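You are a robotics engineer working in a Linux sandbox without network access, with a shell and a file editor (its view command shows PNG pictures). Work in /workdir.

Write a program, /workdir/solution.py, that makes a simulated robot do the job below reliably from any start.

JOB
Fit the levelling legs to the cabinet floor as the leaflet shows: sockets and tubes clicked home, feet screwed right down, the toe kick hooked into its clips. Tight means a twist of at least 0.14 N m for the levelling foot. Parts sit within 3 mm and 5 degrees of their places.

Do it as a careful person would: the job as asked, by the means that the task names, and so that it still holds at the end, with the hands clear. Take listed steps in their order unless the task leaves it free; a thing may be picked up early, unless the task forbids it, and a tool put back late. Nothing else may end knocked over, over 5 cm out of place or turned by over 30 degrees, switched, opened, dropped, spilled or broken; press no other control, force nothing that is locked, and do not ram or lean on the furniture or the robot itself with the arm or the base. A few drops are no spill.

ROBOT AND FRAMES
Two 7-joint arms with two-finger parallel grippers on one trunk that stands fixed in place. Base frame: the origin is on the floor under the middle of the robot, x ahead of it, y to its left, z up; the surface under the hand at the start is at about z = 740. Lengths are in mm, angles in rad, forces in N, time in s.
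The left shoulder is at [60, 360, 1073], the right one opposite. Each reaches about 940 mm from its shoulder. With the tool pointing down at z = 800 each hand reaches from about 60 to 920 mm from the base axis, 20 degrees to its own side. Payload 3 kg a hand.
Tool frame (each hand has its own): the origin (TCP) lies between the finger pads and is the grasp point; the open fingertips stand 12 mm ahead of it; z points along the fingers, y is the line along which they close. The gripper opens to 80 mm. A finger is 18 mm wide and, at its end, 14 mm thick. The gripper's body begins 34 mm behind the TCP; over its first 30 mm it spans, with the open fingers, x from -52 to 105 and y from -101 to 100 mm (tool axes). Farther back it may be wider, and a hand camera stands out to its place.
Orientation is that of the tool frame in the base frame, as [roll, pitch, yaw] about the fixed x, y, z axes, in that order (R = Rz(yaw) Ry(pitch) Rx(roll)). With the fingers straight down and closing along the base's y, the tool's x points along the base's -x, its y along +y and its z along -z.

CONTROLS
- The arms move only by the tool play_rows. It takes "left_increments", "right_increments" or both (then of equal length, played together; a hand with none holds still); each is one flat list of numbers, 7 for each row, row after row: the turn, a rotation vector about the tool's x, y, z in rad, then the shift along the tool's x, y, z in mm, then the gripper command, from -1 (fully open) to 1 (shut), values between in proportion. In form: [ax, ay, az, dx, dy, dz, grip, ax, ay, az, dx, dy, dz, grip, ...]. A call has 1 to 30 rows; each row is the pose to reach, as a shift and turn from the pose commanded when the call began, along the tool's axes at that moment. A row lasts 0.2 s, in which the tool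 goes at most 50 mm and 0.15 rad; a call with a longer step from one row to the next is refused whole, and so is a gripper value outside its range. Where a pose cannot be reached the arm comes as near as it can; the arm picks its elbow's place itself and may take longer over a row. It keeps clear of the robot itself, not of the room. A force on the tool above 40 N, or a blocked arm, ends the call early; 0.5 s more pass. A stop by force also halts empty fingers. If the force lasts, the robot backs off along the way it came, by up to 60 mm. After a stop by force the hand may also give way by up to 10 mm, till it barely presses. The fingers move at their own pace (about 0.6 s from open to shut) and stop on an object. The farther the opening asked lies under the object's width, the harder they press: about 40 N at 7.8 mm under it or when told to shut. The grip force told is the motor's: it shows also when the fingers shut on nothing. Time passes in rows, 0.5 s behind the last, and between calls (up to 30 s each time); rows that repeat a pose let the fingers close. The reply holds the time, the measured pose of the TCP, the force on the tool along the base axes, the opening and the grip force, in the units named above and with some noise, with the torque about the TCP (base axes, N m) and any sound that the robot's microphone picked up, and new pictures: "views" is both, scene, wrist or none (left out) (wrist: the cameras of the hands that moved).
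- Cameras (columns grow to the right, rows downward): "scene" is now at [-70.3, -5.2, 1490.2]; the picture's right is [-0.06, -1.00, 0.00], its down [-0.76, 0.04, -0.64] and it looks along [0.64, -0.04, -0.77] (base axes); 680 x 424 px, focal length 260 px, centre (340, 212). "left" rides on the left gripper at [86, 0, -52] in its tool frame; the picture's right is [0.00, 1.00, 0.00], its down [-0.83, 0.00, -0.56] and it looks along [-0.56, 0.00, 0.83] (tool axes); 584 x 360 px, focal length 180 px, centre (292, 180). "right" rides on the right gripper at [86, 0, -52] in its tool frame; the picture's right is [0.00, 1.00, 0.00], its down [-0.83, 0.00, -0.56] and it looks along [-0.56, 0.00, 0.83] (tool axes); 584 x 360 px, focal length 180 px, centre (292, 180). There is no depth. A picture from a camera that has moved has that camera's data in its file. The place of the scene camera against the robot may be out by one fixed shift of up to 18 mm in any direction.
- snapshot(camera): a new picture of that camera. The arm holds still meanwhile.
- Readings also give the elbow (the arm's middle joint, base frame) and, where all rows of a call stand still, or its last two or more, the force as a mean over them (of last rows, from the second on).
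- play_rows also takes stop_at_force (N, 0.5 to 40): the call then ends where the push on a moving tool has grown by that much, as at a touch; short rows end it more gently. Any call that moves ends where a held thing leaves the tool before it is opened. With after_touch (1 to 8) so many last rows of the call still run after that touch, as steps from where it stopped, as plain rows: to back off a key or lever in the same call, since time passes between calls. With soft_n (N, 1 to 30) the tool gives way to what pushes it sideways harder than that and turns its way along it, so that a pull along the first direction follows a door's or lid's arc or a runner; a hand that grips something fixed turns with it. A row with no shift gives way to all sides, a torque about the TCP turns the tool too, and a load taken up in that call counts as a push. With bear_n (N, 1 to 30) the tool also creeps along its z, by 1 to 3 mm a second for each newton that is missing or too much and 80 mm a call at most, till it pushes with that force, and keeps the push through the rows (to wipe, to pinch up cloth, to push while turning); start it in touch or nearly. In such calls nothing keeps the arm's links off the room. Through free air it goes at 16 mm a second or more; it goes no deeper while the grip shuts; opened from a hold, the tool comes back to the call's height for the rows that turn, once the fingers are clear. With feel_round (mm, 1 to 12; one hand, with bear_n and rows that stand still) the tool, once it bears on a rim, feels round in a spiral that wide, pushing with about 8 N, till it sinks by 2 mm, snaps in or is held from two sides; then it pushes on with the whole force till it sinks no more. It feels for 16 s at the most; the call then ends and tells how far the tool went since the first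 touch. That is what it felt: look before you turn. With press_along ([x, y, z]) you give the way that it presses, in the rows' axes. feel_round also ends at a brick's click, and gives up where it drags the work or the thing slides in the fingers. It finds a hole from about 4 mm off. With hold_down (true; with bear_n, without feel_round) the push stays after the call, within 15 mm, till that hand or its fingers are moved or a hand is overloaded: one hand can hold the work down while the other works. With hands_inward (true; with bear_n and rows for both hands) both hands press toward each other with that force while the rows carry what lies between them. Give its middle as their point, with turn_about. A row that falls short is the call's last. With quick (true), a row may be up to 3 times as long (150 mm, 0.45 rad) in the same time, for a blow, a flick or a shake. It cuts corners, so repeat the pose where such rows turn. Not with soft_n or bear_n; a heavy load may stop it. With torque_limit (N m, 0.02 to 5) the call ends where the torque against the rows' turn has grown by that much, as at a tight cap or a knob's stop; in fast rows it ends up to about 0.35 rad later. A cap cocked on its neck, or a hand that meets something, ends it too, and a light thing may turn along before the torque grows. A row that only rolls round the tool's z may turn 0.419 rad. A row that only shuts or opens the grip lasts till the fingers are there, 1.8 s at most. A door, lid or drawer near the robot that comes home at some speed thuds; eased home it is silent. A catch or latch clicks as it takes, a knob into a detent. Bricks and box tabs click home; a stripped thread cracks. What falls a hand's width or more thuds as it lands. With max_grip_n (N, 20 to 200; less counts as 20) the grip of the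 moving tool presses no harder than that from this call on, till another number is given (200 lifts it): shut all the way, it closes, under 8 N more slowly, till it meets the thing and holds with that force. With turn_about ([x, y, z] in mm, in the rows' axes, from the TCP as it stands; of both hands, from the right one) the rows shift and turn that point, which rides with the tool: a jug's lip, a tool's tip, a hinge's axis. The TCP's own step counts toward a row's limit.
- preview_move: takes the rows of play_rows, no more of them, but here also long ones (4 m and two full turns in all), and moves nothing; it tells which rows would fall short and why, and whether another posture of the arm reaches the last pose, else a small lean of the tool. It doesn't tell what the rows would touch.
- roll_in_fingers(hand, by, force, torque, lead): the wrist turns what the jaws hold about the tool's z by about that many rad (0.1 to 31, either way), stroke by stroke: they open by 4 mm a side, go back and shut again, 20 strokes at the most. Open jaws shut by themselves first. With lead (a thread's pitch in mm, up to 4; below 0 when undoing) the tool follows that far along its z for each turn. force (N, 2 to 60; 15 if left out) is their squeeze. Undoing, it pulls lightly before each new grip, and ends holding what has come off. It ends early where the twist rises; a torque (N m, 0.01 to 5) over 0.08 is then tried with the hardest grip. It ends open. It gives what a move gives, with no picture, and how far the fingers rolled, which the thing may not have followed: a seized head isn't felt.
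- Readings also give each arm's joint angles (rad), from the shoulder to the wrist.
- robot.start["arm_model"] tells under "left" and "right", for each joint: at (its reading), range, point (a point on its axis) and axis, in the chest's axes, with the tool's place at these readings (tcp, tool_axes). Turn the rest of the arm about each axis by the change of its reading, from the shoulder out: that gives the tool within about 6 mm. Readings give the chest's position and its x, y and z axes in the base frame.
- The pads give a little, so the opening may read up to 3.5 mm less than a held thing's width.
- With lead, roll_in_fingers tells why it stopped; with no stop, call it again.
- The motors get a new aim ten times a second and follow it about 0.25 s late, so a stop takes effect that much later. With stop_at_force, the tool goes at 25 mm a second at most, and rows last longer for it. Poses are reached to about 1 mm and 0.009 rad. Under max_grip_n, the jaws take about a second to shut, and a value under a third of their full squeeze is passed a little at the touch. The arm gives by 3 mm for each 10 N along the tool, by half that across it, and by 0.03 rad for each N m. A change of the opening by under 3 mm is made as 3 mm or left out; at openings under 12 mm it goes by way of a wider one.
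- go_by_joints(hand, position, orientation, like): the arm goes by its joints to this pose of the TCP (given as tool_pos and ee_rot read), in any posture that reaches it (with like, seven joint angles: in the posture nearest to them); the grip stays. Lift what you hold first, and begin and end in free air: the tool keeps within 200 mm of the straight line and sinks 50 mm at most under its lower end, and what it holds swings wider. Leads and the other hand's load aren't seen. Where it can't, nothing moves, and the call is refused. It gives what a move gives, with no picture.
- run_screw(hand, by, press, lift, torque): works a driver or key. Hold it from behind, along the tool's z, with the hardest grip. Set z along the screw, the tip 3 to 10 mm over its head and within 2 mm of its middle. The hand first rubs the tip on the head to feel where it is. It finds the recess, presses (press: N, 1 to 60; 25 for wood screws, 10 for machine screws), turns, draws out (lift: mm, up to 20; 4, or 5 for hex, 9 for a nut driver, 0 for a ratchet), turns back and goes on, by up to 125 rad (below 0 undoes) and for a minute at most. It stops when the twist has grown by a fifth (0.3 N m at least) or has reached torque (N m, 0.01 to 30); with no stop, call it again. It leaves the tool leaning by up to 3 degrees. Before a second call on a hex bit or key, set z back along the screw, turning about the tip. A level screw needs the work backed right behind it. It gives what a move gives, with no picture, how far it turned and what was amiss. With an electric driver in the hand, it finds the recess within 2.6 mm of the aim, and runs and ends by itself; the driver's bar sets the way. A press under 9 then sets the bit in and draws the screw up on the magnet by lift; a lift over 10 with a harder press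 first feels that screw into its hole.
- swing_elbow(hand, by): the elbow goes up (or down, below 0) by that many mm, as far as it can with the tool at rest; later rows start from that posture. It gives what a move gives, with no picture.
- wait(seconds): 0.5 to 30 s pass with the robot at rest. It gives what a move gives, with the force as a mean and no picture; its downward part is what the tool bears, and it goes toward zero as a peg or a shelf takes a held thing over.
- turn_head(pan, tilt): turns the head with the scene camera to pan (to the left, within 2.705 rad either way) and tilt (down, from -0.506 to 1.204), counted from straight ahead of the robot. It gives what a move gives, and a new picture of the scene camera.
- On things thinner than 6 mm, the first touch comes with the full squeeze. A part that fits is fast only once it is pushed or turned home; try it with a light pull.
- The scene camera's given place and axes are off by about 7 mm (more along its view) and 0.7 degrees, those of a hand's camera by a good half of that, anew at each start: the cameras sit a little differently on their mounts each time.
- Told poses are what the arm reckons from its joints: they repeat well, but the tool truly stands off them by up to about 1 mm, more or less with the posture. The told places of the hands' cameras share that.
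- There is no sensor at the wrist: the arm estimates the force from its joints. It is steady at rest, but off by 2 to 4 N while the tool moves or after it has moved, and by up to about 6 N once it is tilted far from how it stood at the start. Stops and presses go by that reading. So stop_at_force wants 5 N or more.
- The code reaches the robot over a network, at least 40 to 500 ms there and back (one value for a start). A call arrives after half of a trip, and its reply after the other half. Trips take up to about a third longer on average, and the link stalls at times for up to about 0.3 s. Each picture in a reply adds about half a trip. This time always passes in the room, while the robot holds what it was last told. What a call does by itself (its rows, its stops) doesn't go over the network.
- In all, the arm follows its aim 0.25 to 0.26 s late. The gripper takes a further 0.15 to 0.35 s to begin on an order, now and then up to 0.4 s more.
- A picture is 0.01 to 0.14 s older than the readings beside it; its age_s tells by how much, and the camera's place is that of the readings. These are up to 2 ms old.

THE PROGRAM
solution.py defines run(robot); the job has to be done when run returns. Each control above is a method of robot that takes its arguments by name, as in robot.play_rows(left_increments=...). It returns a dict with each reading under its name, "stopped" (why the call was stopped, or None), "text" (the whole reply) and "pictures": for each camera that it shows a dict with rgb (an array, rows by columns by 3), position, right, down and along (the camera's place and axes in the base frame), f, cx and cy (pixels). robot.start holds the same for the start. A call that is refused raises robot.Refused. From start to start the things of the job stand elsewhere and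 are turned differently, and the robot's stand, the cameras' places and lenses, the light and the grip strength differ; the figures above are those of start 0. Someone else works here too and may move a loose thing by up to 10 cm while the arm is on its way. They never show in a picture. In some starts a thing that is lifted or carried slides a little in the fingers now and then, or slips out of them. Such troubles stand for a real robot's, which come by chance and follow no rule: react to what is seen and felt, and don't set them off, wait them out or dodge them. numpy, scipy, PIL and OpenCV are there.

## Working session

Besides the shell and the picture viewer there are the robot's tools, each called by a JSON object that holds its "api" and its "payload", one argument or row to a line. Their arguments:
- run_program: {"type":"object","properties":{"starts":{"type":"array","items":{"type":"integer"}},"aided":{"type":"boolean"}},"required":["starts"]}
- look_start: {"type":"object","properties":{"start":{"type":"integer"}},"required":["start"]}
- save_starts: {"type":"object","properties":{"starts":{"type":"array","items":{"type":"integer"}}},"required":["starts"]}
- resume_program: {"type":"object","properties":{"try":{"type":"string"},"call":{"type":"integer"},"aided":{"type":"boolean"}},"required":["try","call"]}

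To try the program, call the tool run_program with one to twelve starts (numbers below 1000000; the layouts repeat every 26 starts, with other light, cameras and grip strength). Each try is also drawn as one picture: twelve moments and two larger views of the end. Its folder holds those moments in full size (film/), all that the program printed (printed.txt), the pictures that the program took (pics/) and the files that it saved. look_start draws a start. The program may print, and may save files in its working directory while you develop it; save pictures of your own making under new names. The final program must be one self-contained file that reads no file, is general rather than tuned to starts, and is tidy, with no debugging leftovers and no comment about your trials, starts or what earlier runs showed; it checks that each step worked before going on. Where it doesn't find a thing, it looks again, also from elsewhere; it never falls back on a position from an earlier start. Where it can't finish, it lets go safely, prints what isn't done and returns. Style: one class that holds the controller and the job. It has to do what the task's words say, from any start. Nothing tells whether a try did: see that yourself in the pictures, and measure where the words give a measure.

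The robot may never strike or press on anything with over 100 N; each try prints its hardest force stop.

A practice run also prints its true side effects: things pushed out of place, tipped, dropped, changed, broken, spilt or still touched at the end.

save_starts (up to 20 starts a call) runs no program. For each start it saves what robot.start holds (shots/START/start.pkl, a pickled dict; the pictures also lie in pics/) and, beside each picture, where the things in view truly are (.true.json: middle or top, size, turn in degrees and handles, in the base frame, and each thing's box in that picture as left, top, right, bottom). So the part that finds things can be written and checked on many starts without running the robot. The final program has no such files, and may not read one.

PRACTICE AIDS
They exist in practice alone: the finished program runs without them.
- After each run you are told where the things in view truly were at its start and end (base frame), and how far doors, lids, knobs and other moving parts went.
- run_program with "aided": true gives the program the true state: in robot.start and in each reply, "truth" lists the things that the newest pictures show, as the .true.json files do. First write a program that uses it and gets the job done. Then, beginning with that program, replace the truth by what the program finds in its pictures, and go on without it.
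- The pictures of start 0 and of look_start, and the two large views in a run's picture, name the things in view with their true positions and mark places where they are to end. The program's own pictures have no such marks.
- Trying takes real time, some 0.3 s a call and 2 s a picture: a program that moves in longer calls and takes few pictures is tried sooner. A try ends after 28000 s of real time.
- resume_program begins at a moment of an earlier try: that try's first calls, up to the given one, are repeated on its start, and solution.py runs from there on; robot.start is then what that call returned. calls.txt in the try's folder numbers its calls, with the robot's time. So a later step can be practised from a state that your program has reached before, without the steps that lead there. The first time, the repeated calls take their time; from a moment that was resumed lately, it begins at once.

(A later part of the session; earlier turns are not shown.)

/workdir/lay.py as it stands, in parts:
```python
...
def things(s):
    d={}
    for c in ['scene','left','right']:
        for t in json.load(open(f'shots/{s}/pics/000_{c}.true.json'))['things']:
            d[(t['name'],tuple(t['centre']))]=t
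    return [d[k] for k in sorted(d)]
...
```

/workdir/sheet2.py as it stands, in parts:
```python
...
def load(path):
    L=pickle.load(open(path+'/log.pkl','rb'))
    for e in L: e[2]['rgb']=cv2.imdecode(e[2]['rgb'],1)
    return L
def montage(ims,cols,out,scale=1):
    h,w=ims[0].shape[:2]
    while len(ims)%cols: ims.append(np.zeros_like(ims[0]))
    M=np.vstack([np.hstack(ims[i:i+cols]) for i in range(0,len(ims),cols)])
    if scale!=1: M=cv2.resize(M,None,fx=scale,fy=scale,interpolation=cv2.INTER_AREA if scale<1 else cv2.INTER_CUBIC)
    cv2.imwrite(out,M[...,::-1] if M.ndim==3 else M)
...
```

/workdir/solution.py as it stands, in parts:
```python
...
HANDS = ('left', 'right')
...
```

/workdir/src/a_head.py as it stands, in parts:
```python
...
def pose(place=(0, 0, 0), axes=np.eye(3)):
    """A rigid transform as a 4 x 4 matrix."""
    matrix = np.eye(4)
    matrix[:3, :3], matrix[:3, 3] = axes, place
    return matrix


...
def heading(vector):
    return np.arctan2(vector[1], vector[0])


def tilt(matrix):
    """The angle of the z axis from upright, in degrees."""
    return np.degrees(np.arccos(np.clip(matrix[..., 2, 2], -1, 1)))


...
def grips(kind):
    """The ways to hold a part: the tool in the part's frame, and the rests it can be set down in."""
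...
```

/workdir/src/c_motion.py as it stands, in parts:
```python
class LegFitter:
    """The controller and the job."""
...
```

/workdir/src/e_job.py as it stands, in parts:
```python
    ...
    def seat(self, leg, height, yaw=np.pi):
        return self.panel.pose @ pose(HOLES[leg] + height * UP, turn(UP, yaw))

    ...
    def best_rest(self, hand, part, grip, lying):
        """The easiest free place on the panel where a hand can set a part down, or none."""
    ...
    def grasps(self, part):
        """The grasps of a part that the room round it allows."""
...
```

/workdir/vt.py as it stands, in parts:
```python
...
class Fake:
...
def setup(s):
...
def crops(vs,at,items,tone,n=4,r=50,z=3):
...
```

```bash
cd /workdir && cat vt.py && cat p1.py && cat sheet2.py && cat lay.py && ls runs && ls tmp | head -50
```

```text
import pickle,time,sys
exec(''.join(open('src/%s.py'%n).read() for n in('a_head','b_vision','c_motion','d_see','e_job')))
from sheet2 import load,montage
from lay import things
DATA={0:'runs/010_start0',1:'runs/010_start1',**{s:'runs/011_start%d'%s for s in [4,5,8,9,10,12,14,19,25]}}
np.set_printoptions(precision=2,suppress=True,linewidth=190)
class Fake:
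    def __init__(s,n): s.start=pickle.load(open(f'shots/{n}/start.pkl','rb'))
def mk(S,e):
    h=e[1]; S.state=dict(S.state); S.state[h+'_tool_pos']=e[4][:3,3]; S.state[h+'_ee_rot']=Rotation.from_matrix(e[4][:3,:3]).as_euler('xyz'); S.state[h+'_width']=e[5]
    return S.view_of(h,e[2])
def setup(s):
    L=load(DATA[s]); C=pickle.load(open('tmp/cal2.pkl','rb'))
    c=np.array([t for t in things(s) if 'panel' in t['name']][0]['centre'])+[0,0,9]
    S=LegFitter(Fake(s)); S.panel=Record(kind='panel',pose=pose(c)); S.fixtures=[S.panel,Record(kind='jig',pose=pose(c))]; V=[]
    for h in HANDS:
        P,S.mount[h],S.white[h]=C[s,h]; S.offset[h]=c-P[:3,3]
        V+=[mk(S,e) for e in L if e[1]==h]
    S.find_fixtures(V)
    return S,V,c
def draw(v,items,z=1):
    im=cv2.resize(np.clip(v.rgb*150,0,255).astype(np.uint8),None,fx=z,fy=z,interpolation=cv2.INTER_CUBIC)
    for k,p in items:
        for u in project(v,outline(v,k,p,2.0 if z>1 else 3)[0]):
            if abs(u).max()<2000: cv2.circle(im,tuple(np.round((u+.5)*z-.5).astype(int).tolist()),0,(0,255,0),-1)
    return im
def crops(vs,at,items,tone,n=4,r=50,z=3):
    a=[];b=[]
    for v in best_views(vs,np.array(at,float),n):
        u=project(v,np.array(at,float)); M=np.array([[1,0,z*r-u[0]*z],[0,1,z*r-u[1]*z]])
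        a.append(cv2.warpAffine(draw(v,items,z),M,(2*r*z,2*r*z)))
        t=(np.dstack([v.tones[tone]]*2+[1-v.visible])*255).astype(np.uint8)
        b.append(cv2.warpAffine(cv2.resize(t,None,fx=z,fy=z),M,(2*r*z,2*r*z)))
    pad=[np.zeros((2*r*z,2*r*z,3),np.uint8)]*(n-len(a))
    return a+pad+b+pad
def centre(p): return apply(p.pose,[10.3,0,0]) if p.kind=='clip' else p.pose[:3,3]
def compare(F,T):
    T=[t for t in T if any(k in t['name'][-6:] for k in NEEDED)]; used=set(); errs=[]
    for t in T:
        k=t['name'].split()[-1]; d=[np.linalg.norm(centre(p)-t['centre'])+(0 if p.kind==k else 99) for p in F]; i=int(np.argmin(d))
        if d[i]>15: print('  MISSING',k,t['centre'],t['tilt']); continue
        used.add(i); p=F[i]; dt=tilt(p.pose)-t['tilt']
        dy=(np.degrees(heading(p.pose[:3,0]))-t['yaw']+90+180)%360-180 if k=='clip' else 0
        x=''
        if k=='tube': x='/v%.1f'%(p.vote*(1 if t['tilt']<45 or np.cos(heading(p.pose[:3,2])-np.radians(t['yaw']))<0 else -1))
        errs.append('%s%.1f/%.0f%s'%(k[0],d[i],dy if k=='clip' else dt,x))
    print('  ',' '.join(errs))
    for i,p in enumerate(F):
        if i not in used: print('  FALSE',p.kind,centre(p),round(tilt(p.pose)))
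exec(open('vt.py').read())
for k in NEEDED: print(k,len(grips(k)),sum(g.fits for g in grips(k)),sum(bool(g.rests) for g in grips(k)))
print(len(hand_points(80.0)))
for s in ([int(a) for a in sys.argv[1:]] or DATA):
    S=LegFitter(Fake(s)); S.fixtures,S.loose=pickle.load(open('tmp/found%d.pkl'%s,'rb')); S.panel=S.fixtures[0]
    print('==',s); t0=time.time()
    for kind in NEEDED:
        out=[]
        for _ in range(14):
            if not S.open_legs(kind): break
            p=S.plan([q for q in S.loose if q.kind==kind])
            if p is None: out.append('NONE'); break
            g=S.clearance(apply(p.tool,hand_points(p.opening))[None],S.things(p.part))[0]
            txt='%s t%d lean%d g%d c%.0f'%(p.hand[0],tilt(p.part.pose),180-tilt(p.tool),g,p.cost)
            if p.lying is None:
                f=S.best_fit(p.hand,kind,np.linalg.inv(p.grip.tool)); S.loose=[q for q in S.loose if q is not p.part]
                S.fitted.append(Record(kind=kind,leg=f.leg,pose=S.seat(f.leg,SHAPES[kind].home))); out.append(txt+' >L%d'%f.leg)
            else:
                p.part.pose=p.rest.pose; out.append(txt+' >r%d/%d'%(tilt(p.lying),180-tilt(p.lying@p.grip.tool)))
        print('  ',kind,' | '.join(out))
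    print('   %.0fs'%(time.time()-t0))
import pickle,sys,cv2,numpy as np
def load(path):
    L=pickle.load(open(path+'/log.pkl','rb'))
    for e in L: e[2]['rgb']=cv2.imdecode(e[2]['rgb'],1)
    return L
def montage(ims,cols,out,scale=1):
    h,w=ims[0].shape[:2]
    while len(ims)%cols: ims.append(np.zeros_like(ims[0]))
    M=np.vstack([np.hstack(ims[i:i+cols]) for i in range(0,len(ims),cols)])
    if scale!=1: M=cv2.resize(M,None,fx=scale,fy=scale,interpolation=cv2.INTER_AREA if scale<1 else cv2.INTER_CUBIC)
    cv2.imwrite(out,M[...,::-1] if M.ndim==3 else M)
if __name__=='__main__':
    L=load(sys.argv[1]); tag=sys.argv[2].split(',')
    ims=[np.ascontiguousarray(e[2]['rgb'][::-1,::-1]) for e in L if e[0] in tag]
    ims=[np.ascontiguousarray(e[2]['rgb']) for e in L if e[0] in tag]
    montage(ims,3,'tmp/sheet.png')
import json,pickle,sys
def things(s):
    d={}
    for c in ['scene','left','right']:
        for t in json.load(open(f'shots/{s}/pics/000_{c}.true.json'))['things']:
            d[(t['name'],tuple(t['centre']))]=t
    return [d[k] for k in sorted(d)]
if __name__=='__main__':
  for s in map(int,sys.argv[1:]):
    st=pickle.load(open(f'shots/{s}/start.pkl','rb'))
    print('==',s,st['left_tool_pos'],st['right_tool_pos'])
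    last=None
    for t in things(s):
        if t['name']!=last: print('\n  ' if last else '  ',t['name'][-8:],end=': '); last=t['name']
        print('(%d %d %d y%d t%d)'%(*t['centre'],t['yaw'],t['tilt']),end=' ')
    print()
003_start0
004_start0
005_start0
006_start6
007_start6
008_start0
009_start0
010_start0
010_start1
011_start10
011_start12
011_start14
011_start19
011_start25
011_start4
011_start5
011_start8
011_start9
a.png
a.txt
b.png
b.txt
c.png
cal.pkl
cal2.pkl
d.png
found0.pkl
found1.pkl
found10.pkl
found12.pkl
found14.pkl
found19.pkl
found25.pkl
found4.pkl
found5.pkl
found8.pkl
found9.pkl
prof
s0_right.png
s0_scene.png
s2_right.png
s2_scene.png
sheet.png
```

View /workdir/start0/pics/000_scene.png

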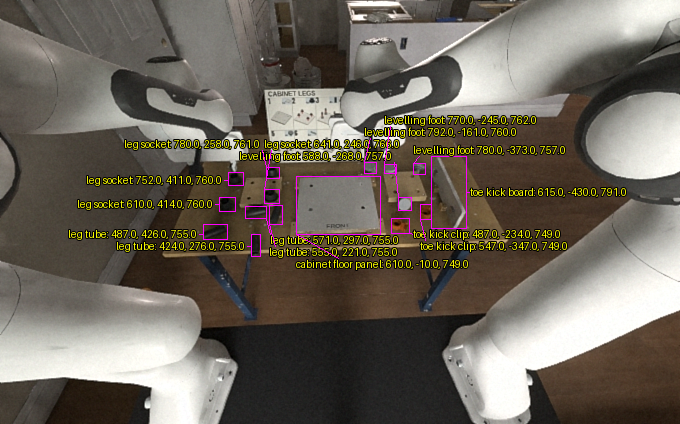

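```bash
cd /workdir && cat > lay2.py <<'EOF'
from lay import things
import numpy as np
for s in range(26):
    T=things(s); P=[t for t in T if 'panel' in t['name']][0]['centre']
    out=[]
    for k in ('socket','tube','clip','foot'):
        out.append(k[0]+':'+' '.join('%d'%t['tilt'] for t in T if t['name'].endswith(k)))
    K=[t for t in T if 'board' in t['name']][0]
    cl=[(t['centre'][0]-P[0],t['centre'][1]-P[1],t['yaw']) for t in T if t['name'].endswith('clip')]
    print(s,'P(%d,%d)'%tuple(P[:2]),' | '.join(out),'K(%d,%d,y%d)'%(K['centre'][0]-P[0],K['centre'][1]-P[1],K['yaw']),' '.join('(%d,%d,y%d)'%c for c in cl))
EOF
python3 lay2.py; cat base.py | head -80; cat e7.py | head -80
```

```text
0 P(610,-10) s:0 0 0 15 | t:90 90 90 90 | c:0 0 | f:59 6 59 0 K(5,-420,y0) (-123,-224,y-31) (-63,-337,y72)
1 P(660,-10) s:0 30 0 0 | t:90 90 90 90 | c:0 0 | f:0 0 0 0 K(5,-420,y0) (-116,-353,y-73) (-105,-264,y-5)
2 P(660,-60) s:0 0 30 0 | t:90 90 90 90 | c:0 0 | f:0 5 0 0 K(5,-420,y0) (-71,-207,y-73) (-52,-344,y-31)
3 P(610,40) s:0 30 30 0 | t:90 90 90 90 | c:0 0 | f:0 0 0 0 K(5,-420,y0) (-140,-222,y180) (-28,-335,y173)
4 P(610,90) s:30 0 0 30 | t:90 90 90 90 | c:0 0 | f:0 0 0 0 K(5,-420,y0) (-164,-284,y-172) (-86,-211,y-43)
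5 P(610,-110) s:0 30 30 0 | t:90 90 90 90 | c:0 0 | f:0 6 59 0 K(5,-420,y0) (-95,-209,y-125) (-39,-303,y95)
6 P(610,-110) s:0 30 0 0 | t:90 90 0 90 | c:0 0 | f:0 0 0 0 K(5,-420,y0) (-126,-323,y-104) (-45,-256,y-82)
7 P(610,-10) s:0 30 30 30 | t:90 90 90 90 | c:0 0 | f:0 0 0 0 K(5,-420,y0) (-139,-218,y-66) (-119,-328,y9)
8 P(610,-60) s:0 30 0 30 | t:90 90 90 90 | c:0 0 | f:0 0 37 0 K(5,-420,y0) (-91,-239,y-177) (-86,-321,y-101)
9 P(610,40) s:30 0 8 30 | t:90 90 90 90 | c:0 0 | f:0 0 0 0 K(5,-420,y0) (-142,-268,y-173) (-49,-298,y-27)
10 P(660,-10) s:30 29 0 30 | t:90 90 90 90 | c:0 0 | f:0 0 6 0 K(5,-420,y0) (-126,-275,y-123) (-60,-363,y72)
11 P(610,-60) s:0 0 0 0 | t:90 90 90 0 | c:0 0 | f:0 0 0 0 K(5,-420,y0) (-96,-348,y-174) (-71,-199,y74)
12 P(660,-160) s:0 0 0 0 | t:90 0 90 90 | c:0 0 | f:0 0 0 0 K(5,-420,y0) (-92,-321,y176) (-42,-219,y-80)
13 P(610,-110) s:30 0 30 30 | t:90 90 90 90 | c:0 0 | f:0 0 0 0 K(5,-420,y0) (-138,-260,y92) (-49,-293,y157)
14 P(610,90) s:0 0 0 30 | t:90 90 90 0 | c:0 0 | f:0 0 59 0 K(5,-420,y0) (-157,-206,y-53) (-34,-315,y-112)
15 P(610,-60) s:0 0 30 30 | t:90 90 90 90 | c:0 0 | f:0 0 0 0 K(5,-420,y0) (-158,-237,y-79) (-117,-358,y47)
16 P(660,-60) s:0 0 30 0 | t:90 90 90 90 | c:0 0 | f:0 0 0 0 K(5,-420,y0) (-154,-200,y-99) (-39,-268,y-30)
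17 P(660,-110) s:0 0 0 0 | t:90 90 90 90 | c:0 0 | f:0 0 0 0 K(5,-420,y0) (-108,-247,y-11) (-87,-348,y-164)
18 P(660,-10) s:0 0 0 30 | t:90 90 90 90 | c:0 0 | f:0 0 0 0 K(5,-420,y0) (-140,-244,y-87) (-46,-225,y26)
19 P(610,-10) s:30 0 30 30 | t:90 90 90 0 | c:0 0 | f:0 0 0 0 K(5,-420,y0) (-137,-201,y44) (-130,-283,y-82)
20 P(660,-10) s:0 0 30 0 | t:90 90 90 90 | c:0 0 | f:0 0 0 0 K(5,-420,y0) (-154,-209,y125) (-69,-312,y-73)
21 P(610,-60) s:0 0 30 0 | t:90 90 90 90 | c:0 0 | f:0 6 0 0 K(5,-420,y0) (-139,-220,y-103) (-53,-316,y72)
22 P(610,-10) s:0 0 30 0 | t:90 90 90 90 | c:0 0 | f:0 0 0 0 K(5,-420,y0) (-171,-282,y174) (-86,-227,y71)
23 P(610,-10) s:0 0 30 0 | t:90 90 90 0 | c:0 0 | f:0 0 0 0 K(5,-420,y0) (-144,-225,y175) (-135,-329,y-171)
24 P(610,90) s:30 30 0 30 | t:90 90 90 90 | c:0 0 | f:0 0 0 0 K(5,-420,y0) (-110,-320,y42) (-48,-208,y172)
25 P(610,40) s:0 30 0 0 | t:90 90 90 90 | c:0 0 | f:59 7 0 59 K(5,-420,y0) (-135,-218,y-12) (-54,-194,y-77)
import numpy as np, pickle, cv2
from scipy.spatial.transform import Rotation as Rot
def unit(v):
    v=np.asarray(v,float); return v/np.linalg.norm(v)
def frame(z,x):
    z=unit(z); x=np.asarray(x,float); x=unit(x-z*(x@z)); return np.column_stack([x,np.cross(z,x),z])
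def down(yaw=0.0,pitch=0.0):
    "yaw: heading of the camera's look; pitch>0: fingers point forward"
    return Rot.from_euler('z',yaw).as_matrix()@Rot.from_euler('y',-pitch).as_matrix()@np.diag([-1.,1,-1])
class B:
    def __init__(s,robot):
        s.r=robot; s.last=robot.start; s.cmd={}; s.grip={'left':-1.,'right':-1.}; s.n=0; s.log=[]
        for h in s.grip: s.cmd[h]=s.pose(h)
    def pose(s,h):
        return np.array(s.last[h+'_tool_pos'],float),Rot.from_euler('xyz',s.last[h+'_ee_rot']).as_matrix()
    def rows(s,h,poses,grip=None,views='none',**kw):
        p0,R0=s.cmd[h]; out=[]
        if grip is not None: s.grip[h]=grip
        for p,R in poses:
            out+= list(Rot.from_matrix(R0.T@R).as_rotvec())+list(R0.T@(p-p0))+[s.grip[h]]
        s.last=s.r.play_rows(**{h+'_increments':[float(x) for x in out]},views=views,**kw)
        pm,Rm=s.pose(h)
        if s.last['stopped'] or 'bear_n' in kw or 'soft_n' in kw: s.cmd[h]=(pm,Rm)
        else: s.cmd[h]=poses[-1]
        return s.last
    def line(s,h,p,R=None,step=40,astep=0.13,**kw):
        p0,R0=s.cmd[h]; p=np.array(p,float); R=R0 if R is None else R
        rv=Rot.from_matrix(R0.T@R).as_rotvec()
        n=max(1,int(np.ceil(max(np.linalg.norm(p-p0)/step,np.linalg.norm(rv)/astep))))
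        P=[(p0+(p-p0)*i/n,R0@Rot.from_rotvec(rv*i/n).as_matrix()) for i in range(1,n+1)]
        for i in range(0,n,30):
            s.rows(h,P[i:i+30],**kw)
            if s.last['stopped']: print('stopped',s.last['stopped']); break
        e=np.linalg.norm(s.pose(h)[0]-p)
        if e>3 and not s.last['stopped']: print('short',e,s.last['text'][:300]); s.cmd[h]=s.pose(h)
        return s.last
    def snap(s,c,name=None):
        r=s.r.snapshot(camera=c); pic=r['pictures'][c]
        s.log.append((name,c,pic,r.get('truth'),{k:v for k,v in s.last.items() if k not in('pictures','truth')}))
        return pic
    def save(s): pickle.dump(s.log,open('log.pkl','wb'))
def look(b,h,target,d,name,yaw=0.,pitch=0.):
    R=down(yaw,pitch); cam=np.array([86,0,-52.]); al=np.array([-.56,0,.83])
    p=np.array(target,float)-R@(cam+al*d)
    b.line(h,p,R); b.last=b.r.wait(seconds=0.5); b.snap(h,name)
def hold(b,h,grip,n=5,**kw):
    b.rows(h,[b.cmd[h]]*n,grip=grip,**kw); print('width',b.last[h+'_width'],b.last[h+'_gripper_force'])
def g(w): return 1-w/40
def show(b,h,tag):
    r=b.last
    skip=('left_','right_','chest','head','time','left joints','right joints')
    print(tag,r['time'],r[h+'_tool_pos'],r[h+'_ee_rot'],'F',r[h+'_ft_force'],'T',r[h+'_torque'],'w',r[h+'_width'],'|',r['stopped'],'|',[l for l in r['text'].split('\n') if not l.startswith(skip)])
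def truth(b,name,near):
    r=b.r.snapshot(camera='scene'); T=[t for t in r['truth'] if name in t['name']]
    for h in('left','right'):
        if not T or min(np.linalg.norm(np.array(t['centre'])-near) for t in T)>40:
            T+=[t for t in b.r.snapshot(camera=h)['truth'] if name in t['name']]
    t=min(T,key=lambda t:np.linalg.norm(np.array(t['centre'])-near)); print('  TRUE',name,t['centre'],t['yaw'],t['tilt']); return t
def run(robot):
    b=B(robot); L='left'; R='right'; H=np.array([570.5,90,0])
    def raw(rows,tag,grip,**kw):
        b.last=robot.play_rows(left_increments=[x for dz in rows for x in (0,0,0,0,0,dz,grip)],views='none',**kw); show(b,L,tag)
    def w(tag): b.last=robot.wait(seconds=1); show(b,L,tag)
    b.line(R,[450,-400,1000],down(0,0))
    b.line(L,[641,246,900],down(0,0),grip=g(65))
    b.line(L,[641,246,780]); hold(b,L,1)
    b.line(L,[641,246,850]); b.line(L,H+[2.0,0,850]); b.line(L,H+[2.0,0,797])
    raw([0]*12,'bear8',1,bear_n=8); truth(b,'socket',H+[0,0,766]);w('wait')
    raw([0]*8,'feel',1,bear_n=10,feel_round=4); w('wait')
    raw([0]*12,'bear30',1,bear_n=30); w('wait'); w('wait')
    raw([0]*3,'still',1)
    raw([-4,-4,-4],'up4',1)
    raw([-4,-4,-4],'up4',1)
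    raw([-4,-4,-4],'up4',1)
    for i in range(7): raw([-2,-2,-2],'up2',1)
    truth(b,'socket',H+[0,0,766])
    raw([0]*12,'bear30',1,bear_n=30)
    raw([0]*5,'open',g(65)); w('wait')
    raw([-20,-20,-20],'up20',g(65)); w('wait')
```

```bash
cd /workdir && cat > p3.py <<'EOF'
exec(open('vt.py').read())
for s in [1,12,14]:
    S=LegFitter(Fake(s)); S.fixtures,S.loose=pickle.load(open('tmp/found%d.pkl'%s,'rb')); S.panel=S.fixtures[0]
    tube=[q for q in S.loose if q.kind=='tube'][0]
    S.loose=[q for q in S.loose if q.kind in('clip','foot')]
    S.fitted=[Record(kind='socket',leg=l,pose=S.seat(l,7.5)) for l in range(4)]+[Record(kind='tube',leg=l,pose=S.seat(l,42)) for l in (0,1,2)]
    print('==',s,S.panel.pose[:3,3])
    for g in grips('tube'):
        sl=np.degrees(np.arctan2(g.tool[0,2],-g.tool[2,2]))
        R=[(round(tilt(l)),round(180-tilt(l@g.tool))) for c,l in g.rests]
        if {0,90}<= {r[0] for r in R}:
            out=[]
            for h in HANDS:
                for c,l in g.rests:
                    r=S.best_rest(h,tube,g,l)
                    out.append('%s t%d/%d:%s'%(h[0],tilt(l),180-tilt(l@g.tool),'%.1f'%r.cost if r else '-'))
            print('slant %d tcp'%sl,g.tool[:3,3].round(0),'c%.1f'%g.cost,' '.join(out))
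EOF
time python3 p3.py
```

```text
== 1 [660. -10. 758.]
slant -59 tcp [ 6.  0. 28.] c3.3 l t0/59:0.1 l t89/30:0.2 r t0/59:0.1 r t89/30:0.2
slant 40 tcp [-4.  0. 29.] c3.3 l t0/39:0.1 l t89/49:0.2 r t0/39:0.1 r t89/49:0.2
slant 50 tcp [-5.  0. 28.] c3.3 l t0/50:0.5 l t89/39:0.1 r t0/50:0.1 r t89/39:0.1
slant -59 tcp [ 6.  0. 16.] c3.3 l t0/59:0.2 l t89/30:0.2 r t0/59:0.1 r t89/30:0.2
slant 40 tcp [-4.  0. 17.] c3.3 l t0/39:0.1 l t89/49:0.2 r t0/39:0.1 r t89/49:0.2
slant 50 tcp [-5.  0. 16.] c3.3 l t0/50:1.0 l t89/39:0.2 r t0/50:0.1 r t89/39:0.1
slant -59 tcp [6. 0. 4.] c3.3 l t0/59:0.2 l t89/30:0.2 r t0/59:0.2 r t89/30:0.2
slant 40 tcp [-4.  0.  5.] c3.3 l t0/39:0.2 l t89/49:0.7 r t0/39:0.3 r t89/49:0.2
== 12 [ 660. -160.  758.]
slant -59 tcp [ 6.  0. 28.] c3.3 l t0/59:0.1 l t89/30:1.5 r t0/59:0.1 r t89/30:1.6
slant 40 tcp [-4.  0. 29.] c3.3 l t0/39:0.1 l t89/49:1.3 r t0/39:0.1 r t89/49:2.2
slant 50 tcp [-5.  0. 28.] c3.3 l t0/50:0.2 l t89/39:1.1 r t0/50:0.2 r t89/39:1.9
slant -59 tcp [ 6.  0. 16.] c3.3 l t0/59:0.2 l t89/30:1.7 r t0/59:0.2 r t89/30:1.0
slant 40 tcp [-4.  0. 17.] c3.3 l t0/39:0.1 l t89/49:1.2 r t0/39:0.1 r t89/49:2.3
slant 50 tcp [-5.  0. 16.] c3.3 l t0/50:0.8 l t89/39:1.1 r t0/50:0.3 r t89/39:1.2
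slant -59 tcp [6. 0. 4.] c3.3 l t0/59:0.2 l t89/30:1.8 r t0/59:1.1 r t89/30:1.1
slant 40 tcp [-4.  0.  5.] c3.3 l t0/39:0.4 l t89/49:2.4 r t0/39:0.4 r t89/49:-
== 14 [610.  90. 758.]
slant -59 tcp [ 6.  0. 28.] c3.3 l t0/59:0.1 l t89/30:1.4 r t0/59:0.1 r t89/30:0.2
slant 40 tcp [-4.  0. 29.] c3.3 l t0/39:0.2 l t89/49:0.3 r t0/39:0.3 r t89/49:0.1
slant 50 tcp [-5.  0. 28.] c3.3 l t0/50:0.3 l t89/39:0.3 r t0/50:0.6 r t89/39:0.0
slant -59 tcp [ 6.  0. 16.] c3.3 l t0/59:0.1 l t89/30:0.4 r t0/59:0.1 r t89/30:0.2
slant 40 tcp [-4.  0. 17.] c3.3 l t0/39:0.3 l t89/49:0.3 r t0/39:0.5 r t89/49:0.1
slant 50 tcp [-5.  0. 16.] c3.3 l t0/50:0.5 l t89/39:0.3 r t0/50:0.6 r t89/39:0.0
slant -59 tcp [6. 0. 4.] c3.3 l t0/59:0.3 l t89/30:0.6 r t0/59:0.1 r t89/30:0.2
slant 40 tcp [-4.  0.  5.] c3.3 l t0/39:0.3 l t89/49:0.8 r t0/39:0.7 r t89/49:0.1
real	0m9.312s
user	0m9.136s
sys	0m0.300s
```

```bash
cd /workdir && cat > p4.py <<'EOF'
exec(open('vt.py').read())
ims=[]
for s,kind,at in [(10,'clip',(600,-373)),(14,'clip',(576,-225)),(5,'foot',(720,-484)),(0,'clip',(547,-347))]:
    S,V,c=setup(s); S.fixtures,S.loose=pickle.load(open('tmp/found%d.pkl'%s,'rb'))
    p=min([q for q in S.loose if q.kind==kind],key=lambda q:np.linalg.norm(q.pose[:2,3]-at))
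    print(s,p.pose[:3,3]-c,tilt(p.pose),np.degrees(heading(p.pose[:3,0 if kind=='clip' else 2])),len(S.grasps(p)))
    ims+=crops(V,p.pose[:3,3],[(kind,p.pose)],'orange',n=3,r=70,z=2)[:3]
montage(ims,6,'tmp/a.png')
EOF
python3 p4.py
```

```text
10 [ -69.41 -359.42   -8.89] 0.31132135998891913 -17.739206470439186 4
14 [ -25.27 -318.96   -8.55] 0.4637592576603381 157.29868682791644 0
5 [ 109.69 -373.82   -1.14] 59.50690644007506 -46.283902688782995 0
0 [ -72.64 -334.54   -9.3 ] 0.3708505352070286 -17.519097385204827 16
```

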